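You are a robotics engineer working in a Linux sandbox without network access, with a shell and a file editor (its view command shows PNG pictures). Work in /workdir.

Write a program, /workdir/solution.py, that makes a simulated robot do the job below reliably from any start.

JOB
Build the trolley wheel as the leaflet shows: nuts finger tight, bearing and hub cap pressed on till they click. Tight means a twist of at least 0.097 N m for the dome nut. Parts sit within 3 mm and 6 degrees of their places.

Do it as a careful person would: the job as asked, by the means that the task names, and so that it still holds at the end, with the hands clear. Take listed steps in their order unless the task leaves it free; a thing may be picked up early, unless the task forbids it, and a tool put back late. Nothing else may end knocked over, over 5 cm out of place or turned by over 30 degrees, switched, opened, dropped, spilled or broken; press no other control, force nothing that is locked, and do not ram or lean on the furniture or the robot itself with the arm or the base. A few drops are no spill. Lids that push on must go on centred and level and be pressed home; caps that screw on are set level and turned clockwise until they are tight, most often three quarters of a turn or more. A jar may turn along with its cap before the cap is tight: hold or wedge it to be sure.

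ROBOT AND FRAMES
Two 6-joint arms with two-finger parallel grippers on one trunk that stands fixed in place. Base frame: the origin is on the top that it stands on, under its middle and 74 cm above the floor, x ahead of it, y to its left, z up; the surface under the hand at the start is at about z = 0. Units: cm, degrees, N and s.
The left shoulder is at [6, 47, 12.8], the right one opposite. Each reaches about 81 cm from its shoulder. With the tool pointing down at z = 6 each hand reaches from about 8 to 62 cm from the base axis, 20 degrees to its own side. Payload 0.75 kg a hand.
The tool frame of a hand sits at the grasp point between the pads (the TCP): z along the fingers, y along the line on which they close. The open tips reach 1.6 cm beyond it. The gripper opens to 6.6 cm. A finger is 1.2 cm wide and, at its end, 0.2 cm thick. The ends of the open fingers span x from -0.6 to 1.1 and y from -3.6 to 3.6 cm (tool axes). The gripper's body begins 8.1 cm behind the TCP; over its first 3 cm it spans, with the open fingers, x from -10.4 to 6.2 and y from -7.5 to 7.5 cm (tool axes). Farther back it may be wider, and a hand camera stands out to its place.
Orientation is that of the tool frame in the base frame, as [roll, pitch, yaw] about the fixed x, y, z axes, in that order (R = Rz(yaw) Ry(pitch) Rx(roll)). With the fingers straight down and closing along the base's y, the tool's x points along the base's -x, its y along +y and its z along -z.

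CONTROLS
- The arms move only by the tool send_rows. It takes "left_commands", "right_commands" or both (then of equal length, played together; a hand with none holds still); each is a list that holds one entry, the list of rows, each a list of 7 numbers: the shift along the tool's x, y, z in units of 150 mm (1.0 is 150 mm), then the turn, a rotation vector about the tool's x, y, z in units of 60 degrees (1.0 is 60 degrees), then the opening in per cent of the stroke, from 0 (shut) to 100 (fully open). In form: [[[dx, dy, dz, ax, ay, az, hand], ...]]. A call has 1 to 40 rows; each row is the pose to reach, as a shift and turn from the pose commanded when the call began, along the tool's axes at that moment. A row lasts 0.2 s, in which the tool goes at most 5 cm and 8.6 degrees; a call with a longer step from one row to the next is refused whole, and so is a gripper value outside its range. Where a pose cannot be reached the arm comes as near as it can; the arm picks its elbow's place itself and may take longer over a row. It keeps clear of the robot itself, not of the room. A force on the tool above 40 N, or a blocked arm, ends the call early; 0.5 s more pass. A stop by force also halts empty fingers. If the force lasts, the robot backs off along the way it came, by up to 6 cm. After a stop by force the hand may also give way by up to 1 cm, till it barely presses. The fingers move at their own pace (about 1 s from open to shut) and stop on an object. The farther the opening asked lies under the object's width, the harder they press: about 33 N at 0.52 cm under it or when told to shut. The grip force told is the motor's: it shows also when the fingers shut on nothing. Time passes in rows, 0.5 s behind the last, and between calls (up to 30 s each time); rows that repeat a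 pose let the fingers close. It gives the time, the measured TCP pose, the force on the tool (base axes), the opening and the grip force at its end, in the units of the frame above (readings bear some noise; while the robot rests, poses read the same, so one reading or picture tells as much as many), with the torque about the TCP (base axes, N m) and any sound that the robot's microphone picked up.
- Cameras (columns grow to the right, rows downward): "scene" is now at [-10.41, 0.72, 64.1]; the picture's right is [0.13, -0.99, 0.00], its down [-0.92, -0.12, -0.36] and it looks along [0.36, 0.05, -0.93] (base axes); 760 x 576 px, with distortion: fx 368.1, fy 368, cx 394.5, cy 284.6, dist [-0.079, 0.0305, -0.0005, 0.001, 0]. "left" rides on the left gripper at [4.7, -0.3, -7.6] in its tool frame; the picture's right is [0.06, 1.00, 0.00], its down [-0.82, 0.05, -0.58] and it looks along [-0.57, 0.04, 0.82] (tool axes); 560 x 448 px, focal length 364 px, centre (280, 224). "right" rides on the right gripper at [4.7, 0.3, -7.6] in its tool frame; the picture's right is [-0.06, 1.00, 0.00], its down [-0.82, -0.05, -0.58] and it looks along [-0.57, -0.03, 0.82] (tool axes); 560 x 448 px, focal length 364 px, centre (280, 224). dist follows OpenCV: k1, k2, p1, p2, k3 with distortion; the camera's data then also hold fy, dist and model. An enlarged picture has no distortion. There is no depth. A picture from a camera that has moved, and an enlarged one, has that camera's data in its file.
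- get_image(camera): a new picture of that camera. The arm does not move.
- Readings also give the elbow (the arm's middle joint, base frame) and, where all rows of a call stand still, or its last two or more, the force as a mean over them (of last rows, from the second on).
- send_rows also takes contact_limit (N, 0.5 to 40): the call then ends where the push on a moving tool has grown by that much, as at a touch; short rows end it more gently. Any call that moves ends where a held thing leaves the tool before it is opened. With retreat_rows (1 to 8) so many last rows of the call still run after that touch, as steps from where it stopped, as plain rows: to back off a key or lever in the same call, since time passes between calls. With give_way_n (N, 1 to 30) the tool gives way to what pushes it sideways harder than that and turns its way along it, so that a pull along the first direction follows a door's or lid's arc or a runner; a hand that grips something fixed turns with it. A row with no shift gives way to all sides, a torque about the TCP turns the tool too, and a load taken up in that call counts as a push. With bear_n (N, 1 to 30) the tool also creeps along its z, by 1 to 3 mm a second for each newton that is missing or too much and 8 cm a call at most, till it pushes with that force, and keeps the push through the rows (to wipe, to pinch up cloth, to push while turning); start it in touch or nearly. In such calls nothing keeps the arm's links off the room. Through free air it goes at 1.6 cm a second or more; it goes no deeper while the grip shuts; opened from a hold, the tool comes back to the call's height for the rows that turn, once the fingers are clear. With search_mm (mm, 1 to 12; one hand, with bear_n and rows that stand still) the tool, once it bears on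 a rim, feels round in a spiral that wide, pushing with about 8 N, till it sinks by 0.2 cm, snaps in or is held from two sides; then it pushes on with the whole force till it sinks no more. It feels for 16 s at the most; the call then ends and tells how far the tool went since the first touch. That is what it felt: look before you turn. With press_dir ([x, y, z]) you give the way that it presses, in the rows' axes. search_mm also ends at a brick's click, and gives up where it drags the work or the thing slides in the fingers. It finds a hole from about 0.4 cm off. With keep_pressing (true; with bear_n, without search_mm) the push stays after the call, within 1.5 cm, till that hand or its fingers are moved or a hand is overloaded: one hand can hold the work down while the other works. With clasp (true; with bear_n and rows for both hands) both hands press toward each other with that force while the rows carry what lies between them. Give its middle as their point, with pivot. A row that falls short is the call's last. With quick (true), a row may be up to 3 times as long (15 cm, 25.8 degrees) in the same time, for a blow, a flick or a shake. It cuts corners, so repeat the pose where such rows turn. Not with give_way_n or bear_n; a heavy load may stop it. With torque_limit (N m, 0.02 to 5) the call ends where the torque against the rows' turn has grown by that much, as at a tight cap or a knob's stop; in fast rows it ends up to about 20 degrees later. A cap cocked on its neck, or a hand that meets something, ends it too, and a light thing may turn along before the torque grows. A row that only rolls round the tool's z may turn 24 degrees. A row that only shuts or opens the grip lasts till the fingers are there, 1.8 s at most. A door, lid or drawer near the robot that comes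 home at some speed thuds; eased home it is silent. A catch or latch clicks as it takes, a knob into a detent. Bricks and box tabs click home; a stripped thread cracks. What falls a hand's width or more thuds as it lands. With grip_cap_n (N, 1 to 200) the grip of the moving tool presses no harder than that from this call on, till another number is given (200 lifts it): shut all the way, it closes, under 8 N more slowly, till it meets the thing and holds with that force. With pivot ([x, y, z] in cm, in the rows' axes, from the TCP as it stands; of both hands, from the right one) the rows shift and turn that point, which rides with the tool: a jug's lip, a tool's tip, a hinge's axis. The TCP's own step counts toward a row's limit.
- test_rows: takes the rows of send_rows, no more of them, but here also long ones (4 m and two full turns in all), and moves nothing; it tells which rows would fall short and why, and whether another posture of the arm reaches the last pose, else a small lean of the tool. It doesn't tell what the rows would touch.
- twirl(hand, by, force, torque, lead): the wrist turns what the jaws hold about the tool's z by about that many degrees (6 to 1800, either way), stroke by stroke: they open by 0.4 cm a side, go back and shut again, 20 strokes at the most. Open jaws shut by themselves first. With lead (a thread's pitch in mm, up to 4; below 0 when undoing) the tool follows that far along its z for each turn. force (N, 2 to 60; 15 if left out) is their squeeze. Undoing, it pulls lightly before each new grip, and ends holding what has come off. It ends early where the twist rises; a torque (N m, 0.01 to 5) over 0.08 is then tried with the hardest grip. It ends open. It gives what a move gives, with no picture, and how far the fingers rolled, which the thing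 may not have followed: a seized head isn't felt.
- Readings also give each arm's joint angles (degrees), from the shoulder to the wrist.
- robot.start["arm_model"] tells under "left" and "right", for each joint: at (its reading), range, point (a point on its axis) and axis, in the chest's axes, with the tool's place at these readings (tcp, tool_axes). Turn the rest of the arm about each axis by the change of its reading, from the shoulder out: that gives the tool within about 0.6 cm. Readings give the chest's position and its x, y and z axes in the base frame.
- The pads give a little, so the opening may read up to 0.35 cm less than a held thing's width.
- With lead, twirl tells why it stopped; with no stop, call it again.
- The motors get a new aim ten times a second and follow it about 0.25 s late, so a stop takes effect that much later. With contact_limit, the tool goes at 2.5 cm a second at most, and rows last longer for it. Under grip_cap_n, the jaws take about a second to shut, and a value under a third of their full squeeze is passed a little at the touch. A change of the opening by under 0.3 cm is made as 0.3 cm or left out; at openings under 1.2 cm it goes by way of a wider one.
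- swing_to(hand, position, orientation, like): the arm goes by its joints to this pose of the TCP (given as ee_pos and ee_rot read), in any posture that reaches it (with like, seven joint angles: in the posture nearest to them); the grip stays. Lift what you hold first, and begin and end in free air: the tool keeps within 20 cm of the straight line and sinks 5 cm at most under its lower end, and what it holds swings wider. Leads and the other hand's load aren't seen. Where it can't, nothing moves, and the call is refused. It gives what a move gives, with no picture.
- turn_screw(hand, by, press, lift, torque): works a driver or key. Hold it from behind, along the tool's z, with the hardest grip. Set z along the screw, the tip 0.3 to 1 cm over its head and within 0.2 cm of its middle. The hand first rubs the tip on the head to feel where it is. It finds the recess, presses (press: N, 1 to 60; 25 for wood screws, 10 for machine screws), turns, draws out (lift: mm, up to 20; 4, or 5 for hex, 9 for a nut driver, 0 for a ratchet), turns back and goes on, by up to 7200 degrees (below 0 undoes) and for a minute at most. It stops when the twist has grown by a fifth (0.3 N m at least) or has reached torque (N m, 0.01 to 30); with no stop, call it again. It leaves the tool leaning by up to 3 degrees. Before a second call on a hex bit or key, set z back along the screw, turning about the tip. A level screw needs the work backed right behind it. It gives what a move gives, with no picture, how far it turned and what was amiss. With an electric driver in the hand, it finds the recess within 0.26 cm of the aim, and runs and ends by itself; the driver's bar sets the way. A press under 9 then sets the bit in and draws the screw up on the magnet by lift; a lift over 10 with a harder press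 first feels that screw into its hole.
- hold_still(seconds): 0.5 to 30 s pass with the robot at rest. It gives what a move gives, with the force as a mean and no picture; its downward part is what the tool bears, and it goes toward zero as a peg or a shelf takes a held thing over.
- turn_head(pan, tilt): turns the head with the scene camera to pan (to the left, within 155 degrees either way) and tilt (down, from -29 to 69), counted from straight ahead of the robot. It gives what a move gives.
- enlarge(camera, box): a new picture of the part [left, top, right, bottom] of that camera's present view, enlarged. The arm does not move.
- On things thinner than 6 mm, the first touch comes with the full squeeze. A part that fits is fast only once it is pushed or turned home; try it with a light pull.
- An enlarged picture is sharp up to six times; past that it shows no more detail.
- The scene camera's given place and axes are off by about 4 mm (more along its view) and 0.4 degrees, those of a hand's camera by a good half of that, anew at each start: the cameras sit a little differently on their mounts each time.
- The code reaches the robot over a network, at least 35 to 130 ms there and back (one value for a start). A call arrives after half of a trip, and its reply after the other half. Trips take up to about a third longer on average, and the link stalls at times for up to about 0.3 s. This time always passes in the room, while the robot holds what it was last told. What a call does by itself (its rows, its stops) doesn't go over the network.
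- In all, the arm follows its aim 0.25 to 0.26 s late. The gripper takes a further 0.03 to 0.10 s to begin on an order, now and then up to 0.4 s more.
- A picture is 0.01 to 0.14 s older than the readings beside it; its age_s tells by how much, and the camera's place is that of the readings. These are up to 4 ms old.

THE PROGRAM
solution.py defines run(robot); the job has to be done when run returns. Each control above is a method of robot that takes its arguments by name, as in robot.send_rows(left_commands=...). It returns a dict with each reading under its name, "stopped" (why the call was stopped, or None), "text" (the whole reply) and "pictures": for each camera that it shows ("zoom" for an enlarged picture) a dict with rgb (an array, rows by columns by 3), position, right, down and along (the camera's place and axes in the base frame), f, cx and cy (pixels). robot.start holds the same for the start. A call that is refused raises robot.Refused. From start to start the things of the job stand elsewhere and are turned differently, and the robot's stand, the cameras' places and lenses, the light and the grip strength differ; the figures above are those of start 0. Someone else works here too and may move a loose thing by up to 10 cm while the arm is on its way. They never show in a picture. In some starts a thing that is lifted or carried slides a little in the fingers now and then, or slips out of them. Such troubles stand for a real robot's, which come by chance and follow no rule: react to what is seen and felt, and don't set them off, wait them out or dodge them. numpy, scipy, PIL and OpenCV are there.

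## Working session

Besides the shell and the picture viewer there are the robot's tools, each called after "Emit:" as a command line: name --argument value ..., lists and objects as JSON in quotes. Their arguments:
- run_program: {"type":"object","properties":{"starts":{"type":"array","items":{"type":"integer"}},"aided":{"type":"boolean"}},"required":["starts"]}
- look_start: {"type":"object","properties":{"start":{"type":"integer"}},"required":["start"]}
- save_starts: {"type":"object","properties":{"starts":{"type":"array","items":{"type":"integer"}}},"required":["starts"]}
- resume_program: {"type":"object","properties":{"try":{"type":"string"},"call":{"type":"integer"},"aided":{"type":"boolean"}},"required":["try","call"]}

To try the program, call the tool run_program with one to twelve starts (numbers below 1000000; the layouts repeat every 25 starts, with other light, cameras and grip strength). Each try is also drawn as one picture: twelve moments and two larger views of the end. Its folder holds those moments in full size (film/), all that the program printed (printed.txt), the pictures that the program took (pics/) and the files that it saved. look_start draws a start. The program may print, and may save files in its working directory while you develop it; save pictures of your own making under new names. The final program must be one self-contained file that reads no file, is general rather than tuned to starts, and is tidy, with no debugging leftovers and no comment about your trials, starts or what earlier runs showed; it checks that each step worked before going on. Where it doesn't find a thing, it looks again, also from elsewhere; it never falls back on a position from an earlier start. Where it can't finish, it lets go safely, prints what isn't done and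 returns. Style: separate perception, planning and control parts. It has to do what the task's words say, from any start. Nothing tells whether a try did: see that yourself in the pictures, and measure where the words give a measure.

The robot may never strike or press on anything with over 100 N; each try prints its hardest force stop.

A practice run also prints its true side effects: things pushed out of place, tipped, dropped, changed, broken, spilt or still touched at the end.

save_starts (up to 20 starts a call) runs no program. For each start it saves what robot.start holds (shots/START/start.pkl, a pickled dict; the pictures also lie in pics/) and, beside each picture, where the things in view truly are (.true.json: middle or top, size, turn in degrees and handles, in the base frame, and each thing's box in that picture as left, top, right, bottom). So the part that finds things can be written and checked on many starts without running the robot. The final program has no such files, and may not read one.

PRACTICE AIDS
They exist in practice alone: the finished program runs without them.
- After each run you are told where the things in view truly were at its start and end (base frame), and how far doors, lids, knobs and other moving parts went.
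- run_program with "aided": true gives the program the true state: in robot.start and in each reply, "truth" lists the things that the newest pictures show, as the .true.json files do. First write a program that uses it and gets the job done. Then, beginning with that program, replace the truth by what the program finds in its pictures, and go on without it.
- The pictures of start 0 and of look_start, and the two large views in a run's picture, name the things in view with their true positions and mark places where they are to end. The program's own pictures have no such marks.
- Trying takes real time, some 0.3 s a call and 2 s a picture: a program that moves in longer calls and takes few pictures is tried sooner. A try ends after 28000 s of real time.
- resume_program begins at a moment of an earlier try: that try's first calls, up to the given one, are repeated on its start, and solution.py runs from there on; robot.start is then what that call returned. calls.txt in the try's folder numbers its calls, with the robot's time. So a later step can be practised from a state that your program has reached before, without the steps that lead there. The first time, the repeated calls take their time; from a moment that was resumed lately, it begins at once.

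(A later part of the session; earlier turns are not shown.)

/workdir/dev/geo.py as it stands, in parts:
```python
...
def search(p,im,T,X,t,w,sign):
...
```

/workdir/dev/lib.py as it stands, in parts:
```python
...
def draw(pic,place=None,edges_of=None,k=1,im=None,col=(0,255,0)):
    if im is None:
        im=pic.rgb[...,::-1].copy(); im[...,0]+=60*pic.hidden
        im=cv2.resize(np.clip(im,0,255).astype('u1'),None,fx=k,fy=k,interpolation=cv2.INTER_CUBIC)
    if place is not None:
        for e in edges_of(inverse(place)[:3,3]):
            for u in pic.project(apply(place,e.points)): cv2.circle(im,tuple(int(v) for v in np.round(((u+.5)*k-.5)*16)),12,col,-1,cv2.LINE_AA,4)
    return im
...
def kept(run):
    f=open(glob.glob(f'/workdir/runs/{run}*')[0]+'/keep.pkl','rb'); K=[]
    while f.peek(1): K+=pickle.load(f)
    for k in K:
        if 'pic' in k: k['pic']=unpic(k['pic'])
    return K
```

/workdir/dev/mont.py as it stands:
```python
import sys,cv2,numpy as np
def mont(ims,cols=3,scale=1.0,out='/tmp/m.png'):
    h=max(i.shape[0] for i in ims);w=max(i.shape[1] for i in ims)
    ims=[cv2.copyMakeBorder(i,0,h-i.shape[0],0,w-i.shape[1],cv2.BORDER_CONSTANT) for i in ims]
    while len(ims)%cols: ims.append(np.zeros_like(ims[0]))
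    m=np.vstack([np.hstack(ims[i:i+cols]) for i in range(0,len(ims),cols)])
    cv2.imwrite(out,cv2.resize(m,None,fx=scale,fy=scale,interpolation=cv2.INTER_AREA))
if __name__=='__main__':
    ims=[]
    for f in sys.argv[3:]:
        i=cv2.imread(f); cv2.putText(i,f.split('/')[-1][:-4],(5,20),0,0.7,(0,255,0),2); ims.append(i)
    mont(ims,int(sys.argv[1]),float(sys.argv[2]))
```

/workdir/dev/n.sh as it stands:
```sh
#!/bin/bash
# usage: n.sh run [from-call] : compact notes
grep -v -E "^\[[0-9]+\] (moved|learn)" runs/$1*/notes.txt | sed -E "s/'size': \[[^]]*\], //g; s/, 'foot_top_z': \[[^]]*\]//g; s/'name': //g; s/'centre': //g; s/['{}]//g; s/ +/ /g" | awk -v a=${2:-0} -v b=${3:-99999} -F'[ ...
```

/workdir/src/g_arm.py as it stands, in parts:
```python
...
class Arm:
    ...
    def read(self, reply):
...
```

Emit:
run_program --starts '[325,326,327,328,329,330,331,332,333,334,335,336]' --aided true

```text
start 325: the program ran to its end; ended at 1041 s after 742 calls; force stops 0; side effects: none; picture: runs/057_start325/film.png
truly, at the start (base frame, cm): studded rim half middle [14.0, -4.4, 3.0], turned -72.0 degrees; trolley tyre middle [15.8, 26.0, 2.5], turned -75.0 degrees; outer rim half middle [26.3, -23.2, 2.0], turned -21.0 degrees; spacer tube middle [20.7, -36.3, 3.4], turned -108.0 degrees; dome nut middle [5.2, -18.9, 0.9], turned -51.0 degrees; dome nut middle [3.8, -15.4, 0.9], turned -106.0 degrees; dome nut middle [3.8, -25.2, 0.9], turned -83.0 degrees; dome nut middle [12.8, -28.2, 0.9], turned -91.0 degrees; wheel bearing middle [9.8, -22.6, 0.4], turned -104.0 degrees; hub cap middle [9.8, -33.7, 0.7], turned -110.0 degrees; peg block middle [20.7, -36.3, 1.2], turned -108.0 degrees
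truly, at the end (base frame, cm): studded rim half middle [17.5, -6.0, 3.0], turned -73.0 degrees; trolley tyre middle [17.5, -6.0, 2.6], turned -52.0 degrees; outer rim half middle [17.5, -6.0, 4.6], turned 18.0 degrees; spacer tube middle [17.5, -6.0, 3.3], turned -89.0 degrees; dome nut middle [16.3, -2.3, 6.1], turned 96.0 degrees; dome nut middle [18.6, -9.7, 6.1], turned -60.0 degrees; dome nut middle [13.7, -7.2, 6.1], turned 51.0 degrees; dome nut middle [21.2, -4.9, 6.1], turned 19.0 degrees; wheel bearing middle [17.5, -6.0, 6.2], turned -126.0 degrees; hub cap middle [17.5, -6.0, 6.2], turned -124.0 degrees; peg block middle [20.6, -36.3, 1.2], turned -108.0 degrees
The wheel is built.

start 326: the program ran to its end; ended at 1064 s after 718 calls; force stops 0; side effects: none; picture: runs/057_start326/film.png
truly, at the start (base frame, cm): studded rim half middle [14.8, 3.1, 3.0], turned 141.0 degrees; trolley tyre middle [8.6, -23.6, 2.5], turned 92.0 degrees; outer rim half middle [3.9, 21.3, 2.0], turned 127.0 degrees; spacer tube middle [17.8, 37.0, 3.4], turned 102.0 degrees; dome nut middle [27.5, 14.3, 0.9], turned 126.0 degrees; dome nut middle [24.8, 20.5, 0.9], turned 67.0 degrees; dome nut middle [20.8, 24.5, 0.9], turned 123.0 degrees; dome nut middle [31.7, 24.9, 0.9], turned 113.0 degrees; wheel bearing middle [16.9, 14.7, 0.4], turned 89.0 degrees; hub cap middle [23.9, 29.2, 0.7], turned 86.0 degrees; peg block middle [17.8, 37.0, 1.2], turned 102.0 degrees
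truly, at the end (base frame, cm): studded rim half middle [16.5, 2.4, 3.0], turned 138.0 degrees; trolley tyre middle [16.6, 2.4, 2.6], turned 119.0 degrees; outer rim half middle [16.6, 2.4, 4.6], turned 138.0 degrees; spacer tube middle [16.6, 2.4, 3.3], turned 56.0 degrees; dome nut middle [13.9, -0.5, 6.1], turned -177.0 degrees; dome nut middle [19.2, 5.2, 6.1], turned -179.0 degrees; dome nut middle [13.6, 5.0, 6.1], turned 142.0 degrees; dome nut middle [19.4, -0.3, 6.1], turned -115.0 degrees; wheel bearing middle [16.6, 2.4, 6.2], turned 95.0 degrees; hub cap middle [16.6, 2.4, 6.2], turned 44.0 degrees; peg block middle [17.8, 37.0, 1.2], turned 102.0 degrees
The wheel is built.

start 327: the program ran to its end; ended at 1110 s after 741 calls; force stops 0; side effects: none; picture: runs/057_start327/film.png
truly, at the start (base frame, cm): studded rim half middle [19.0, -0.1, 3.0], turned -24.0 degrees; trolley tyre middle [22.9, 27.3, 2.5], turned -119.0 degrees; outer rim half middle [25.8, -22.7, 2.0], turned -44.0 degrees; spacer tube middle [34.9, -36.5, 3.4], turned -58.0 degrees; dome nut middle [6.6, -20.7, 0.9], turned -61.0 degrees; dome nut middle [0.1, -19.3, 0.9], turned -58.0 degrees; dome nut middle [7.4, -15.0, 0.9], turned -110.0 degrees; dome nut middle [2.5, -32.2, 0.9], turned -90.0 degrees; wheel bearing middle [2.4, -9.7, 0.4], turned -87.0 degrees; hub cap middle [13.1, -28.6, 0.7], turned -87.0 degrees; leaflet middle [51.9, 7.3, 13.3], turned -87.0 degrees; peg block middle [34.9, -36.5, 1.2], turned -58.0 degrees
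truly, at the end (base frame, cm): studded rim half middle [18.6, -0.4, 3.0], turned -26.0 degrees; trolley tyre middle [18.6, -0.4, 2.6], turned 180.0 degrees; outer rim half middle [18.6, -0.4, 4.6], turned -26.0 degrees; spacer tube middle [18.6, -0.5, 3.3], turned 78.0 degrees; dome nut middle [15.1, 1.3, 6.1], turned 97.0 degrees; dome nut middle [20.3, 3.1, 6.1], turned 21.0 degrees; dome nut middle [16.9, -3.9, 6.1], turned 40.0 degrees; dome nut middle [22.1, -2.1, 6.1], turned -68.0 degrees; wheel bearing middle [18.6, -0.4, 6.2], turned 128.0 degrees; hub cap middle [18.6, -0.4, 6.2], turned -45.0 degrees; peg block middle [34.9, -36.5, 1.2], turned -58.0 degrees
The wheel is built.

start 328: the program ran to its end; ended at 1100 s after 725 calls; force stops 0; side effects: none; picture: runs/057_start328/film.png
truly, at the start (base frame, cm): studded rim half middle [22.0, -2.0, 3.0], turned -26.0 degrees; trolley tyre middle [23.3, 24.4, 2.5], turned -89.0 degrees; outer rim half middle [24.9, -20.1, 2.0], turned -52.0 degrees; spacer tube middle [26.5, -37.5, 3.4], turned -84.0 degrees; dome nut middle [4.2, -8.8, 0.9], turned -51.0 degrees; dome nut middle [5.3, -16.0, 0.9], turned -96.0 degrees; dome nut middle [7.1, -25.9, 0.9], turned -90.0 degrees; dome nut middle [11.8, -35.3, 0.9], turned -53.0 degrees; wheel bearing middle [9.4, -8.7, 0.4], turned -58.0 degrees; hub cap middle [12.8, -26.5, 0.7], turned -106.0 degrees; peg block middle [26.5, -37.5, 1.2], turned -84.0 degrees; leaflet middle [49.7, 10.4, 13.3], turned -97.0 degrees
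truly, at the end (base frame, cm): studded rim half middle [22.0, -3.0, 3.0], turned -24.0 degrees; trolley tyre middle [22.0, -3.0, 2.6], turned -147.0 degrees; outer rim half middle [22.0, -3.0, 4.6], turned -25.0 degrees; spacer tube middle [22.0, -3.0, 3.3], turned -1.0 degrees; dome nut middle [20.4, -6.6, 6.1], turned 173.0 degrees; dome nut middle [23.6, 0.5, 6.1], turned 25.0 degrees; dome nut middle [18.4, -1.4, 6.1], turned 119.0 degrees; dome nut middle [25.5, -4.6, 6.1], turned 86.0 degrees; wheel bearing middle [22.0, -3.0, 6.2], turned 6.0 degrees; hub cap middle [22.0, -3.0, 6.2], turned -69.0 degrees; peg block middle [26.5, -37.5, 1.2], turned -84.0 degrees; leaflet middle [49.7, 10.4, 13.3], turned -97.0 degrees
The wheel is built.

start 329: the program ran to its end; ended at 1037 s after 675 calls; force stops 0; side effects: none; picture: runs/057_start329/film.png
truly, at the start (base frame, cm): studded rim half middle [18.1, 5.9, 3.0], turned 162.0 degrees; trolley tyre middle [21.6, -22.6, 2.5], turned 126.0 degrees; outer rim half middle [7.2, 25.2, 2.0], turned 169.0 degrees; spacer tube middle [19.7, 42.3, 3.4], turned 109.0 degrees; dome nut middle [34.2, 18.9, 0.9], turned 113.0 degrees; dome nut middle [28.6, 30.8, 0.9], turned 91.0 degrees; dome nut middle [30.2, 19.1, 0.9], turned 103.0 degrees; dome nut middle [34.7, 25.4, 0.9], turned 109.0 degrees; wheel bearing middle [17.5, 27.1, 0.4], turned 81.0 degrees; hub cap middle [29.3, 36.5, 0.7], turned 95.0 degrees; peg block middle [19.7, 42.3, 1.2], turned 109.0 degrees
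truly, at the end (base frame, cm): studded rim half middle [18.3, 5.9, 3.0], turned 161.0 degrees; trolley tyre middle [18.3, 5.8, 2.6], turned 104.0 degrees; outer rim half middle [18.3, 5.8, 4.6], turned 161.0 degrees; spacer tube middle [18.4, 5.8, 3.3], turned 64.0 degrees; dome nut middle [17.0, 2.2, 6.1], turned -124.0 degrees; dome nut middle [14.6, 7.2, 6.1], turned -138.0 degrees; dome nut middle [19.6, 9.5, 6.1], turned -108.0 degrees; dome nut middle [22.0, 4.6, 6.1], turned -62.0 degrees; wheel bearing middle [18.3, 5.8, 6.2], turned 76.0 degrees; hub cap middle [18.3, 5.8, 6.2], turned -93.0 degrees; peg block middle [19.7, 42.3, 1.2], turned 109.0 degrees
The wheel is built.

start 330: the program ran to its end; ended at 1111 s after 744 calls; force stops 0; side effects: none; picture: runs/057_start330/film.png
truly, at the start (base frame, cm): studded rim half middle [13.8, -10.4, 3.0], turned -37.0 degrees; trolley tyre middle [22.4, 18.7, 2.5], turned -68.0 degrees; outer rim half middle [25.3, -32.4, 2.0], turned -64.0 degrees; spacer tube middle [28.2, -45.2, 3.4], turned -105.0 degrees; dome nut middle [1.8, -14.5, 0.9], turned -84.0 degrees; dome nut middle [12.1, -31.4, 0.9], turned -108.0 degrees; dome nut middle [9.1, -22.7, 0.9], turned -100.0 degrees; dome nut middle [8.2, -28.1, 0.9], turned -74.0 degrees; wheel bearing middle [13.2, -26.5, 0.4], turned -108.0 degrees; hub cap middle [2.3, -25.6, 0.7], turned -96.0 degrees; peg block middle [28.2, -45.2, 1.2], turned -105.0 degrees; leaflet middle [50.5, -12.4, 13.3], turned -86.0 degrees
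truly, at the end (base frame, cm): studded rim half middle [13.4, -11.5, 3.0], turned -39.0 degrees; trolley tyre middle [13.4, -11.4, 2.6], turned -17.0 degrees; outer rim half middle [13.4, -11.4, 4.6], turned -39.0 degrees; spacer tube middle [13.4, -11.4, 3.3], turned -16.0 degrees; dome nut middle [11.0, -14.5, 6.1], turned 130.0 degrees; dome nut middle [16.5, -13.9, 6.1], turned -67.0 degrees; dome nut middle [15.9, -8.4, 6.1], turned 23.0 degrees; dome nut middle [10.4, -9.0, 6.1], turned 56.0 degrees; wheel bearing middle [13.4, -11.4, 6.2], turned -83.0 degrees; hub cap middle [13.4, -11.4, 6.2], turned -101.0 degrees; peg block middle [28.2, -45.2, 1.2], turned -105.0 degrees; leaflet middle [50.5, -12.4, 13.3], turned -86.0 degrees
The wheel is built.

start 331: the program ran to its end; ended at 1574 s after 1090 calls; force stops 0; side effects: none; picture: runs/057_start331/film.png
truly, at the start (base frame, cm): studded rim half middle [14.9, 1.1, 3.0], turned -30.0 degrees; trolley tyre middle [12.1, 26.6, 2.5], turned -112.0 degrees; outer rim half middle [22.8, -22.8, 2.0], turned -70.0 degrees; spacer tube middle [29.7, -35.7, 3.4], turned -68.0 degrees; dome nut middle [2.2, -11.9, 0.9], turned -110.0 degrees; dome nut middle [-0.2, -8.6, 0.9], turned -106.0 degrees; dome nut middle [1.8, -20.5, 0.9], turned -69.0 degrees; dome nut middle [11.3, -22.1, 0.9], turned -105.0 degrees; wheel bearing middle [10.8, -13.2, 0.4], turned -60.0 degrees; hub cap middle [2.9, -26.1, 0.7], turned -85.0 degrees; peg block middle [29.7, -35.7, 1.2], turned -68.0 degrees; leaflet middle [44.9, 10.9, 13.3], turned -84.0 degrees
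truly, at the end (base frame, cm): studded rim half middle [15.9, 0.8, 3.0], turned -33.0 degrees; trolley tyre middle [15.9, 0.8, 2.6], turned -135.0 degrees; outer rim half middle [15.9, 0.8, 4.6], turned -123.0 degrees; spacer tube middle [15.9, 0.7, 3.3], turned 68.0 degrees; dome nut middle [18.0, 4.0, 6.1], turned 22.0 degrees; dome nut middle [13.7, -2.5, 6.1], turned -45.0 degrees; dome nut middle [12.6, 2.9, 6.1], turned 106.0 degrees; dome nut middle [19.1, -1.4, 6.1], turned -62.0 degrees; wheel bearing middle [15.9, 0.8, 6.2], turned -136.0 degrees; hub cap middle [15.9, 0.8, 6.2], turned -82.0 degrees; peg block middle [29.7, -35.7, 1.2], turned -68.0 degrees; leaflet middle [44.9, 10.9, 13.3], turned -84.0 degrees
The wheel is built.

start 332: the program ran to its end; ended at 1023 s after 689 calls; force stops 0; side effects: none; picture: runs/057_start332/film.png
truly, at the start (base frame, cm): studded rim half middle [18.9, 0.5, 3.0], turned -46.0 degrees; trolley tyre middle [17.3, 24.8, 2.5], turned -79.0 degrees; outer rim half middle [25.4, -20.1, 2.0], turned -40.0 degrees; spacer tube middle [28.2, -35.0, 3.4], turned -98.0 degrees; dome nut middle [7.5, -22.0, 0.9], turned -66.0 degrees; dome nut middle [10.8, -11.7, 0.9], turned -82.0 degrees; dome nut middle [14.4, -24.3, 0.9], turned -90.0 degrees; dome nut middle [0.0, -23.6, 0.9], turned -66.0 degrees; wheel bearing middle [12.1, -17.1, 0.4], turned -72.0 degrees; hub cap middle [4.6, -28.7, 0.7], turned -104.0 degrees; peg block middle [28.2, -35.0, 1.2], turned -98.0 degrees; leaflet middle [43.5, 11.7, 13.3], turned -82.0 degrees
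truly, at the end (base frame, cm): studded rim half middle [18.7, -0.2, 3.0], turned -46.0 degrees; trolley tyre middle [18.8, -0.2, 2.6], turned -125.0 degrees; outer rim half middle [18.8, -0.2, 4.6], turned -47.0 degrees; spacer tube middle [18.8, -0.2, 3.3], turned -55.0 degrees; dome nut middle [21.5, 2.5, 6.1], turned 62.0 degrees; dome nut middle [15.9, -2.9, 6.1], turned 45.0 degrees; dome nut middle [21.4, -3.0, 6.1], turned -62.0 degrees; dome nut middle [16.0, 2.7, 6.1], turned 99.0 degrees; wheel bearing middle [18.8, -0.2, 6.2], turned -61.0 degrees; hub cap middle [18.8, -0.2, 6.2], turned -110.0 degrees; peg block middle [28.1, -35.1, 1.2], turned -98.0 degrees; leaflet middle [43.5, 11.7, 13.3], turned -82.0 degrees
The wheel is built.

start 333: the program ran to its end; ended at 1400 s after 1188 calls; force stops 0; side effects: none; picture: runs/057_start333/film.png
truly, at the start (base frame, cm): studded rim half middle [15.4, -2.2, 3.0], turned -34.0 degrees; trolley tyre middle [19.4, 21.8, 2.5], turned -91.0 degrees; outer rim half middle [23.6, -20.8, 2.0], turned -75.0 degrees; spacer tube middle [20.5, -35.7, 3.4], turned -103.0 degrees; dome nut middle [7.0, -18.8, 0.9], turned -106.0 degrees; dome nut middle [2.1, -13.6, 0.9], turned -115.0 degrees; dome nut middle [11.1, -20.4, 0.9], turned -81.0 degrees; dome nut middle [2.5, -30.6, 0.9], turned -128.0 degrees; wheel bearing middle [0.9, -9.4, 0.4], turned -80.0 degrees; hub cap middle [7.7, -32.4, 0.7], turned -74.0 degrees; peg block middle [20.5, -35.7, 1.2], turned -103.0 degrees
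truly, at the end (base frame, cm): studded rim half middle [15.1, -3.0, 3.0], turned -33.0 degrees; trolley tyre middle [15.0, -3.0, 2.6], turned -132.0 degrees; outer rim half middle [15.1, -2.9, 4.6], turned -32.0 degrees; spacer tube middle [20.5, -35.7, 3.4], turned -103.0 degrees; dome nut middle [17.2, 0.3, 6.1], turned 11.0 degrees; dome nut middle [11.8, -0.8, 6.1], turned 43.0 degrees; dome nut middle [18.3, -5.1, 6.1], turned -125.0 degrees; wheel bearing middle [0.9, -9.4, 0.4], turned -80.0 degrees; hub cap middle [7.7, -32.4, 0.7], turned -74.0 degrees; peg block middle [20.5, -35.7, 1.2], turned -103.0 degrees; leaflet middle [47.3, -8.1, 13.3], turned -76.0 degrees
Stopped: no dome nut was found. Not done: the dome nuts, the spacer tube, the bearing, the hub cap.

start 334: the program ran to its end; ended at 1611 s after 1269 calls; force stops 0; side effects: none; picture: runs/057_start334/film.png
truly, at the start (base frame, cm): studded rim half middle [18.7, -4.0, 3.0], turned -30.0 degrees; trolley tyre middle [15.0, 26.6, 2.5], turned -64.0 degrees; outer rim half middle [28.3, -22.3, 2.0], turned -32.0 degrees; spacer tube middle [30.5, -34.7, 3.4], turned -90.0 degrees; dome nut middle [9.9, -22.5, 0.9], turned -93.0 degrees; dome nut middle [7.0, -25.7, 0.9], turned -90.0 degrees; dome nut middle [2.2, -26.8, 0.9], turned -70.0 degrees; dome nut middle [3.3, -16.8, 0.9], turned -57.0 degrees; wheel bearing middle [7.9, -15.5, 0.4], turned -75.0 degrees; hub cap middle [12.0, -30.9, 0.7], turned -108.0 degrees; peg block middle [30.5, -34.7, 1.2], turned -90.0 degrees; leaflet middle [47.8, 13.9, 13.3], turned -94.0 degrees
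truly, at the end (base frame, cm): studded rim half middle [18.9, -4.7, 3.0], turned -33.0 degrees; trolley tyre middle [19.0, -4.7, 2.6], turned -91.0 degrees; outer rim half middle [19.0, -4.7, 4.6], turned -33.0 degrees; spacer tube middle [30.5, -34.7, 3.4], turned -90.0 degrees; dome nut middle [20.1, 1.4, 5.5], turned -107.0 degrees; dome nut middle [15.7, -2.5, 6.1], turned 105.0 degrees; dome nut middle [22.2, -6.8, 6.1], turned -64.0 degrees; dome nut middle [21.1, -1.4, 6.1], turned 27.0 degrees; wheel bearing middle [7.9, -15.5, 0.4], turned -75.0 degrees; hub cap middle [12.0, -30.9, 0.7], turned -108.0 degrees; peg block middle [30.5, -34.7, 1.2], turned -90.0 degrees; leaflet middle [49.1, 14.1, 13.3], turned -92.0 degrees
Stopped: no dome nut was found. Not done: the dome nuts, the spacer tube, the bearing, the hub cap.

start 335: the program ran to its end; ended at 1778 s after 1503 calls; force stops 0; side effects: none; picture: runs/057_start335/film.png
truly, at the start (base frame, cm): studded rim half middle [17.5, -3.8, 3.0], turned -35.0 degrees; trolley tyre middle [13.3, 22.3, 2.5], turned -73.0 degrees; outer rim half middle [23.1, -22.6, 2.0], turned -33.0 degrees; spacer tube middle [31.3, -36.8, 3.4], turned -96.0 degrees; dome nut middle [10.8, -18.3, 0.9], turned -106.0 degrees; dome nut middle [0.7, -15.2, 0.9], turned -94.0 degrees; dome nut middle [2.5, -19.2, 0.9], turned -100.0 degrees; dome nut middle [7.4, -25.2, 0.9], turned -106.0 degrees; wheel bearing middle [3.4, -7.3, 0.4], turned -106.0 degrees; hub cap middle [10.8, -32.6, 0.7], turned -84.0 degrees; peg block middle [31.3, -36.8, 1.2], turned -96.0 degrees; leaflet middle [44.6, 10.8, 13.3], turned -72.0 degrees
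truly, at the end (base frame, cm): studded rim half middle [17.2, -3.9, 3.0], turned -35.0 degrees; trolley tyre middle [17.2, -3.9, 2.6], turned -100.0 degrees; outer rim half middle [17.2, -3.9, 4.6], turned -35.0 degrees; dome nut middle [14.0, -1.7, 6.1], turned 104.0 degrees; dome nut middle [19.4, -0.7, 6.1], turned 11.0 degrees; dome nut middle [14.9, -7.1, 6.1], turned 40.0 degrees; dome nut middle [20.4, -6.2, 6.1], turned -67.0 degrees; wheel bearing middle [17.1, -3.9, 6.3], turned -76.0 degrees; hub cap middle [10.8, -32.6, 0.7], turned -84.0 degrees; peg block middle [31.3, -36.9, 1.2], turned -96.0 degrees; leaflet middle [44.6, 10.8, 13.3], turned -72.0 degrees
Stopped: no bearing was found. Not done: the bearing, the hub cap.

start 336: the program ran to its end; ended at 1077 s after 728 calls; force stops 0; side effects: none; picture: runs/057_start336/film.png
truly, at the start (base frame, cm): studded rim half middle [15.5, 1.5, 3.0], turned 117.0 degrees; trolley tyre middle [5.0, -22.8, 2.5], turned 74.0 degrees; outer rim half middle [5.4, 21.5, 2.0], turned 130.0 degrees; spacer tube middle [-5.0, 34.6, 3.4], turned 89.0 degrees; dome nut middle [23.9, 16.3, 0.9], turned 96.0 degrees; dome nut middle [27.1, 21.1, 0.9], turned 86.0 degrees; dome nut middle [32.4, 26.2, 0.9], turned 85.0 degrees; dome nut middle [28.4, 30.7, 0.9], turned 92.0 degrees; wheel bearing middle [19.0, 18.4, 0.4], turned 81.0 degrees; hub cap middle [20.2, 30.1, 0.7], turned 73.0 degrees
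truly, at the end (base frame, cm): studded rim half middle [16.2, 2.3, 3.0], turned 115.0 degrees; trolley tyre middle [16.3, 2.2, 2.6], turned 70.0 degrees; outer rim half middle [16.2, 2.2, 4.6], turned 115.0 degrees; spacer tube middle [16.2, 2.3, 3.3], turned 22.0 degrees; dome nut middle [14.6, 5.8, 6.1], turned 152.0 degrees; dome nut middle [12.7, 0.6, 6.1], turned 107.0 degrees; dome nut middle [17.9, -1.3, 6.1], turned -170.0 degrees; dome nut middle [19.7, 3.9, 6.1], turned -28.0 degrees; wheel bearing middle [16.2, 2.2, 6.2], turned 36.0 degrees; hub cap middle [16.2, 2.2, 6.2], turned 13.0 degrees; peg block middle [-5.0, 34.6, 1.2], turned 89.0 degrees
The wheel is built.
```

```bash
cd /workdir; grep -H FAILURE runs/057_*/notes.txt | sed 's/runs.057_//; s/.notes.txt//' | cut -c1-120 | awk '!s[substr($0,1,8) substr($0,index($0,"FAIL"))]++ || /331/'
```

```text
start325:[106] FAILURE the outer half is no longer where it was
start329:[605] FAILURE the hub cap has slid in the fingers
start330:[464] FAILURE the dome nut has slid in the fingers
start331:[135] FAILURE the outer half does not go down over the studs
start331:[896] FAILURE the bearing lay cocked on the hub
start331:[917] FAILURE the bearing is no longer where it was
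start333:[474] FAILURE the nut is not between the fingers
start333:[496] FAILURE the nut has come off its stud
start333:[671] FAILURE no dome nut was found
start334:[398] FAILURE the nut is not between the fingers
start334:[420] FAILURE the nut has come off its stud
start334:[575] FAILURE the lying dome nut is no longer where it was
start334:[765] FAILURE no dome nut was found
start335:[51] FAILURE the tyre is no longer where it was
start335:[675] FAILURE the right arm was stopped: stopped in row 5 (right hand): the held thing left the tool; the comma
start335:[842] FAILURE no bearing was found
start336:[242] FAILURE the dome nut is no longer where it was
```

```bash
cd /workdir && W=190 dev/n.sh 057_start333 435 475 | grep -v -E "chose" | tail -22; echo; W=190 dev/n.sh 057_start334 360 399 | grep -v -E "chose" | tail -20
```

```text
[435] locate dome nut 0.54 49 [ 2.34 -13.66 0.1 ] 4.3 0.01
[438] locate dome nut 0.71 58 [ 2.23 -13.76 0.32] 5.31 0.2
[442] grabbed dome nut [0.02 0. 1.81] 1.22
[447] locate held dome nut 0.7 19 [-0.02 -0.01 -0.02 0. 0. 0. ]
[448] locate wheel 0.96 160 [15.64 -2.96 -0.01] -32.95 0.26
[452] refine 0.79 100 [-0.2 0.1 0.04 0.06 0.04 0.22]
[453] locate held dome nut 0.56 15 [-0.02 0.01 -0.03 0.02 0. 0. ]
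[453] hover miss [-0.19 0.09 -0.06] [-0.06 -0.08 0.53] (true, array([ 0.38, -0.17, 7.6 ]), 0)
[458] refine 0.8 97 [-0.01 0. 0.01 -0.03 0.02 -0.02]
[459] locate held dome nut 0.38 10 [ 0. 0.03 -0.02 -0.01 0. 0. ]
[459] hover miss [-0. -0. -0.02] [ 0.13 -0.27 -0.04] (true, array([ 0.18, -0.07, 7.6 ]), 0)
[460] nut down [-0.11 0.02 0.01 -0. -0. 0.01] -92.14 (nut, [13.1, -5.7, 7.0], 5, rel, 28, wheel, [15.5, -2.5], -32.0)
[466] stroke 154 0.62 0.55 1.22 (nut, [13.4, -6.0, 6.8], 5, rel, -125, wheel, [15.0, -3.2], -33.0)
[469] regrip -0.43 [ 0.06 -0.04] 0.21
[473] regrip -0.04 [ 0.04 -0.13] 0.21
[474] FAILURE the nut is not between the fingers

[360] locate wheel 0.91 221 [18.9 -4.55 0.02] -31.67 0.15
[361] height dome nut 0.56 28 0.16 0.0 0.01
[361] (nut, [15.5, -2.2, 6.1], 0, rel, 138, wheel, [18.8, -4.3], -31.0)
[361] ===== the dome nuts
[364] locate lying dome nut 0.38 25 [ 9.8 -22.4 0.14] 79.83 0.0
[365] locate dome nut 0.7 58 [ 9.83 -22.59 0.01] 26.63 0.04
[368] locate dome nut 0.7 57 [ 9.81 -22.65 0.16] 26.67 0.11
[372] grabbed dome nut [0.06 0. 1.8 ] 1.21
[376] locate held dome nut 0.76 19 [0.05 0.01 0.05 0. 0. 0. ]
[377] locate wheel 0.94 151 [18.87 -4.53 -0.02] -31.68 0.27
[385] refine 0.75 80 [-0. -0.02 -0.01 -0.03 -0.04 0.03]
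[386] locate held dome nut 0.84 21 [ 0.05 0. 0.06 0.01 -0. 0. ]
[386] hover miss [ 0.01 -0.01 0.03] [ 0.02 -0.3 -0.31] (true, array([-0.01, -0.14, 7.3 ]), 0)
[387] nut down [-0.01 0.02 0.06 0. 0. -0. ] 14.56 (nut, [20.8, -1.0, 6.8], 1, rel, -88, wheel, [19.0, -4.7], -34.0)
[390] stroke 137 0.62 0.74 1.21 (nut, [21.2, -1.2, 6.8], 0, rel, 136, wheel, [18.9, -4.7], -34.0)
[393] regrip -0.2 [0.02 0.01] 0.16
[397] regrip 0.03 [-0.16 0.04] 0.16
[398] FAILURE the nut is not between the fingers
```

```bash
cd /workdir && grep -n "def true_miss" -A12 dev/*.py | head -30; cat > /tmp/st4.py <<'E'
import re,glob,sys,numpy as np
np.set_printoptions(precision=2,suppress=True,linewidth=170)
R=[]
def tn(l):
    m=re.search(r"\('nut', \[(.*?)\], (\d+), 'rel', (-?\d+), 'wheel', \[(.*?)\], (-?[\d.]+)",l)
    if not m: return None
    n=np.array(m[1].split(','),float); w=np.array(m[4].split(','),float); a=np.radians(float(m[5])+np.arange(4)*90)
    d=n[:2]-w-3.9*np.c_[np.cos(a),np.sin(a)]
    return np.linalg.norm(d,axis=1).min(),n[2],int(m[2]),w
for f in sorted(glob.glob('runs/0%s_*/notes.txt'%sys.argv[1])):
    last=None; down=None
    for l in open(f):
        m=re.search(r"hover miss \[(.*?)\] \[.*?\] \('true', array\(\[(.*?)\]\), (\d+)",l)
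        if m: last=np.r_[np.array(m[1].split(),float),np.array(m[2].split(','),float),int(m[3])]
        if 'nut down' in l: down=(l.split()[0],last,np.array(re.search(r'down \[(.*?)\]',l)[1].split(),float)[:3],tn(l))
        if ' stroke ' in l and down:
            s=tn(l)
            if s and down[3]: R.append((f[5:17],down[0],down[1][3:],down[2],down[3][:3],s[:3],np.linalg.norm(s[3]-down[3][3])))
            down=None
print(len(R))
R.sort(key=lambda r:-np.linalg.norm(r[2][:2]+r[3][:2]))
for i,r in enumerate(R):
    if i<14 or r[4][0]>0.3 or r[5][0]>0.25 or r[4][2]>2: print(i,r[0],r[1],'hover',r[2],'drift',r[3],'down',np.array(r[4]),'stroke',np.array(r[5]),round(r[6],2))
print(np.percentile([r[4][1] for r in R],[0,5,50,95,100]),np.percentile([r[6] for r in R],[50,90,95,100]))
E
python3 /tmp/st4.py '5[1567]'
```

```text
dev/z_dev.py:62:def true_miss(robot,kind,spot):
dev/z_dev.py-63-    w=truth(robot,'studded rim half') or truth(robot,'outer rim half'); p=truth(robot,TRUE[kind.name])
dev/z_dev.py-64-    if not w or not p: return None
dev/z_dev.py-65-    c=np.array(w[0]['centre'])*[1,1,0]; r=np.hypot(*spot[:2])
dev/z_dev.py-66-    goals=[c+r*direction(w[0]['yaw']+90*k) for k in range(4)]
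dev/z_dev.py-67-    t=max(p,key=lambda t:t['centre'][2]); d=min((np.array(t['centre'])-g for g in goals),key=lambda d:np.hypot(*d[:2]))
dev/z_dev.py-68-    return 'true',d,t['tilt']
dev/z_dev.py-69-def true_nut(robot,anchor):
dev/z_dev.py-70-    w=truth(robot,'studded rim half'); p=truth(robot,'dome nut')
dev/z_dev.py-71-    if not w or not p: return None
dev/z_dev.py-72-    t=min(p,key=lambda t:flat_distance(t['centre'],anchor[:3,3]))
dev/z_dev.py-73-    return 'nut',t['centre'],t['tilt'],'rel',round(wrap(t['yaw']-w[0]['yaw'])),'wheel',w[0]['centre'][:2],w[0]['yaw']
dev/z_dev.py-74-def devrun(robot,f):
188
0 057_start326 [393] hover [-0.06  0.16  7.5   0.  ] drift [-0.09  0.07  0.08] down [0.06 6.7  0.  ] stroke [0.06 6.7  0.  ] 0.0
1 055_start309 [457] hover [0.17 0.11 7.2  1.  ] drift [0.01 0.07 0.05] down [0.03 6.7  0.  ] stroke [0.06 6.7  0.  ] 0.1
2 051_start217 [403] hover [ 0.13 -0.16  7.1   0.  ] drift [ 0.06 -0.    0.09] down [0.05 6.7  0.  ] stroke [0.09 6.7  0.  ] 0.0
3 055_start304 [349] hover [-0.12  0.11  7.3   1.  ] drift [-0.07  0.04  0.08] down [0.04 6.8  0.  ] stroke [0.04 6.7  0.  ] 0.0
4 055_start203 [197] hover [-0.06 -0.11  7.2   0.  ] drift [ 0.   -0.12  0.16] down [0.06 6.7  0.  ] stroke [0.01 6.7  0.  ] 0.2
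5 055_start203 [378] hover [0.07 0.13 7.2  0.  ] drift [0.05 0.07 0.04] down [0.04 6.7  0.  ] stroke [0.04 6.7  0.  ] 0.1
6 051_start222 [454] hover [-0.03 -0.17  7.2   2.  ] drift [ 0.   -0.06  0.16] down [0.04 6.7  0.  ] stroke [0.06 6.7  0.  ] 0.1
7 056_start318 [373] hover [ 0.1  -0.14  7.2   0.  ] drift [ 0.01 -0.06  0.02] down [0.04 6.7  0.  ] stroke [0.1 6.7 0. ] 0.1
8 051_start223 [229] hover [-0.15  0.11  7.2   1.  ] drift [-0.03 -0.01  0.1 ] down [0.05 6.7  0.  ] stroke [0.05 6.7  0.  ] 0.1
9 055_start19/ [298] hover [ 0.11 -0.13  7.3   0.  ] drift [-0.   -0.04  0.05] down [0.03 6.7  0.  ] stroke [0.03 6.7  0.  ] 0.0
10 056_start311 [316] hover [-0.11 -0.08  7.2   6.  ] drift [ 0.02 -0.1   0.25] down [0.21 6.8  5.  ] stroke [0.04 6.7  0.  ] 0.0
11 057_start326 [178] hover [0.01 0.21 7.4  0.  ] drift [ 0.01 -0.01  0.05] down [0.01 6.7  0.  ] stroke [0.09 6.7  0.  ] 0.0
12 055_start301 [550] hover [0.01 0.2  7.3  0.  ] drift [-0.01 -0.    0.02] down [0.01 6.7  0.  ] stroke [0.07 6.7  0.  ] 0.0
13 055_start308 [276] hover [ 0.06 -0.19  7.4   0.  ] drift [ 0.    0.   -0.12] down [0.1 6.7 0. ] stroke [0.1 6.7 0. ] 0.0
46 057_start333 [291] hover [-0.11 -0.04  7.4   0.  ] drift [-0.03  0.01  0.15] down [0.04 6.9  4.  ] stroke [0.04 6.7  0.  ] 0.2
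70 057_start334 [387] hover [-0.01 -0.14  7.3   0.  ] drift [-0.01  0.02  0.06] down [0.6 6.8 1. ] stroke [0.29 6.8  0.  ] 0.1
93 055_start304 [462] hover [0.02 0.09 7.4  1.  ] drift [-0.01  0.01  0.03] down [0.03 6.8  5.  ] stroke [0.04 6.7  0.  ] 0.1
119 057_start333 [460] hover [ 0.18 -0.07  7.6   0.  ] drift [-0.11  0.02  0.01] down [0.35 7.   5.  ] stroke [0.7 6.8 5. ] 0.86
[6.7 6.7 6.7 6.8 7. ] [0.   0.2  0.2  0.86]
```

```bash
cd /workdir && W=190 dev/n.sh 057_start335 660 675 | grep -v -E "chose|^ \[" | tail -12; echo; W=130 dev/n.sh 057_start334 421 600 | grep -E "spotted (dome|lying)|locate|chose.* \[ ?(3[0-9]|4[0-9])|FAIL" | head -30
```

```text
[661] grabbed bearing [0.27 0. 1.89] 2.46
[665] locate held bearing 0.7 86 [ 0.07 0.02 -0.3 0. -0.05 0. ]
[666] locate wheel 1.0 156 [17.43 -3.8 0.12] -35.1 0.35
[672] refine 0.91 126 [ 0.06 -0.02 -0.03 0.01 0. 0.11]
[673] locate held bearing 0.7 85 [ 0.02 0.01 -0.3 -0. 0.21 0. ]
[673] hover miss [ 0.1 -0.06 -0.16] [-0.23 -0.01 -0. ] (true, array([-0.1, 0. , 7.5]), 0)
[675] TEXT send_rows [stopped in row 5 (right hand): the held thing left the tool; the commanded pose is now the measured one]
[675] force [-0.4, -2.0, -1.2] [[ 0.4 -1.66 -0.37 0.06 1.32 0.39]
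[675] FAILURE the right arm was stopped: stopped in row 5 (right hand): the held thing left the tool; the commanded pose is now the measured one

[429] locate lying dome nut 0.3 20 [ 3.56 -16.93 -0.13] -9.31 0.01
[430] locate dome nut 0.58 53 [ 3.28 -16.93 0.06] 3.2 0.02
[433] locate dome nut 0.45 37 [ 3.29 -16.92 0.02] 2.86 0.03
[443] locate held dome nut 0.73 19 [ 0.09 -0.04 0.08 0.01 -0. 0. ]
[444] locate wheel 0.93 155 [19.09 -4.81 0.01] -32.97 0.29
[453] locate held dome nut 0.65 17 [ 0.09 -0.01 0.08 0. -0. 0. ]
[459] locate held dome nut 0.62 16 [ 0.09 -0.01 0.08 0. -0. 0. ]
[516] locate wheel 0.97 200 [19.04 -5.07 0.01] -33.16 0.14
[530] spotted dome nut 0.64 [ 31.62 -32.82 1.35]
[533] locate lying dome nut 0.26 17 [ 31.67 -33.13 -0.15] -178.92 0.0
[534] locate dome nut 0.2 18 [ 31.67 -33.2 -0.27] 7.92 0.0
[567] spotted dome nut 0.9 [36.64 -6.53 1.35]
[568] chose 2.23 [34.63 -9.62 9.32] 0.33 15.0
[571] locate lying dome nut 0.52 34 [36.94 -6.56 0.26] -154.9 0.0
[571] locate dome nut 0.39 35 [36.9 -6.24 0.56] -98.75 0.01
[572] chose 5.41 [36.79 -6.54 1.78] 152.39 0.0
[575] locate lying dome nut 0.2 13 [37.16 -6.24 -0.12] 152.16 0.0
[575] FAILURE the lying dome nut is no longer where it was
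[584] chose 2.42 [35.04 -9.5 9.32] 0.33 15.0
[587] locate lying dome nut 0.5 33 [37.24 -6.39 0.21] -154.53 0.01
[587] locate dome nut 0.34 30 [37.05 -6.07 0.27] -154.62 0.01
[588] chose 6.32 [37.61 -6.14 1.78] -26.78 0.0
[590] locate lying dome nut 0.12 8 [37.6 -6.57 0.09] 177.86 0.01
[590] FAILURE the lying dome nut is no longer where it was
[598] chose 2.54 [32.14 -8.71 8.08] -33.25 30.0
```

```bash
cd /workdir; cat > /tmp/v.py <<'E'
exec(open('/workdir/dev/lib.py').read())
K=[k for k in kept('057_start334') if k.get('call') in (567,571,575,533)]
ims=[]
for k in K:
    if k['tag'] in('survey','lying dome nut'): ims.append(draw(k['pic'],k.get('place'),globals().get(k.get('kind')),k=0.6)); print(k['call'],k['tag'])
mont(ims,4)
E
python3 /tmp/v.py
```

```text
533 lying dome nut
567 survey
571 lying dome nut
575 lying dome nut
```

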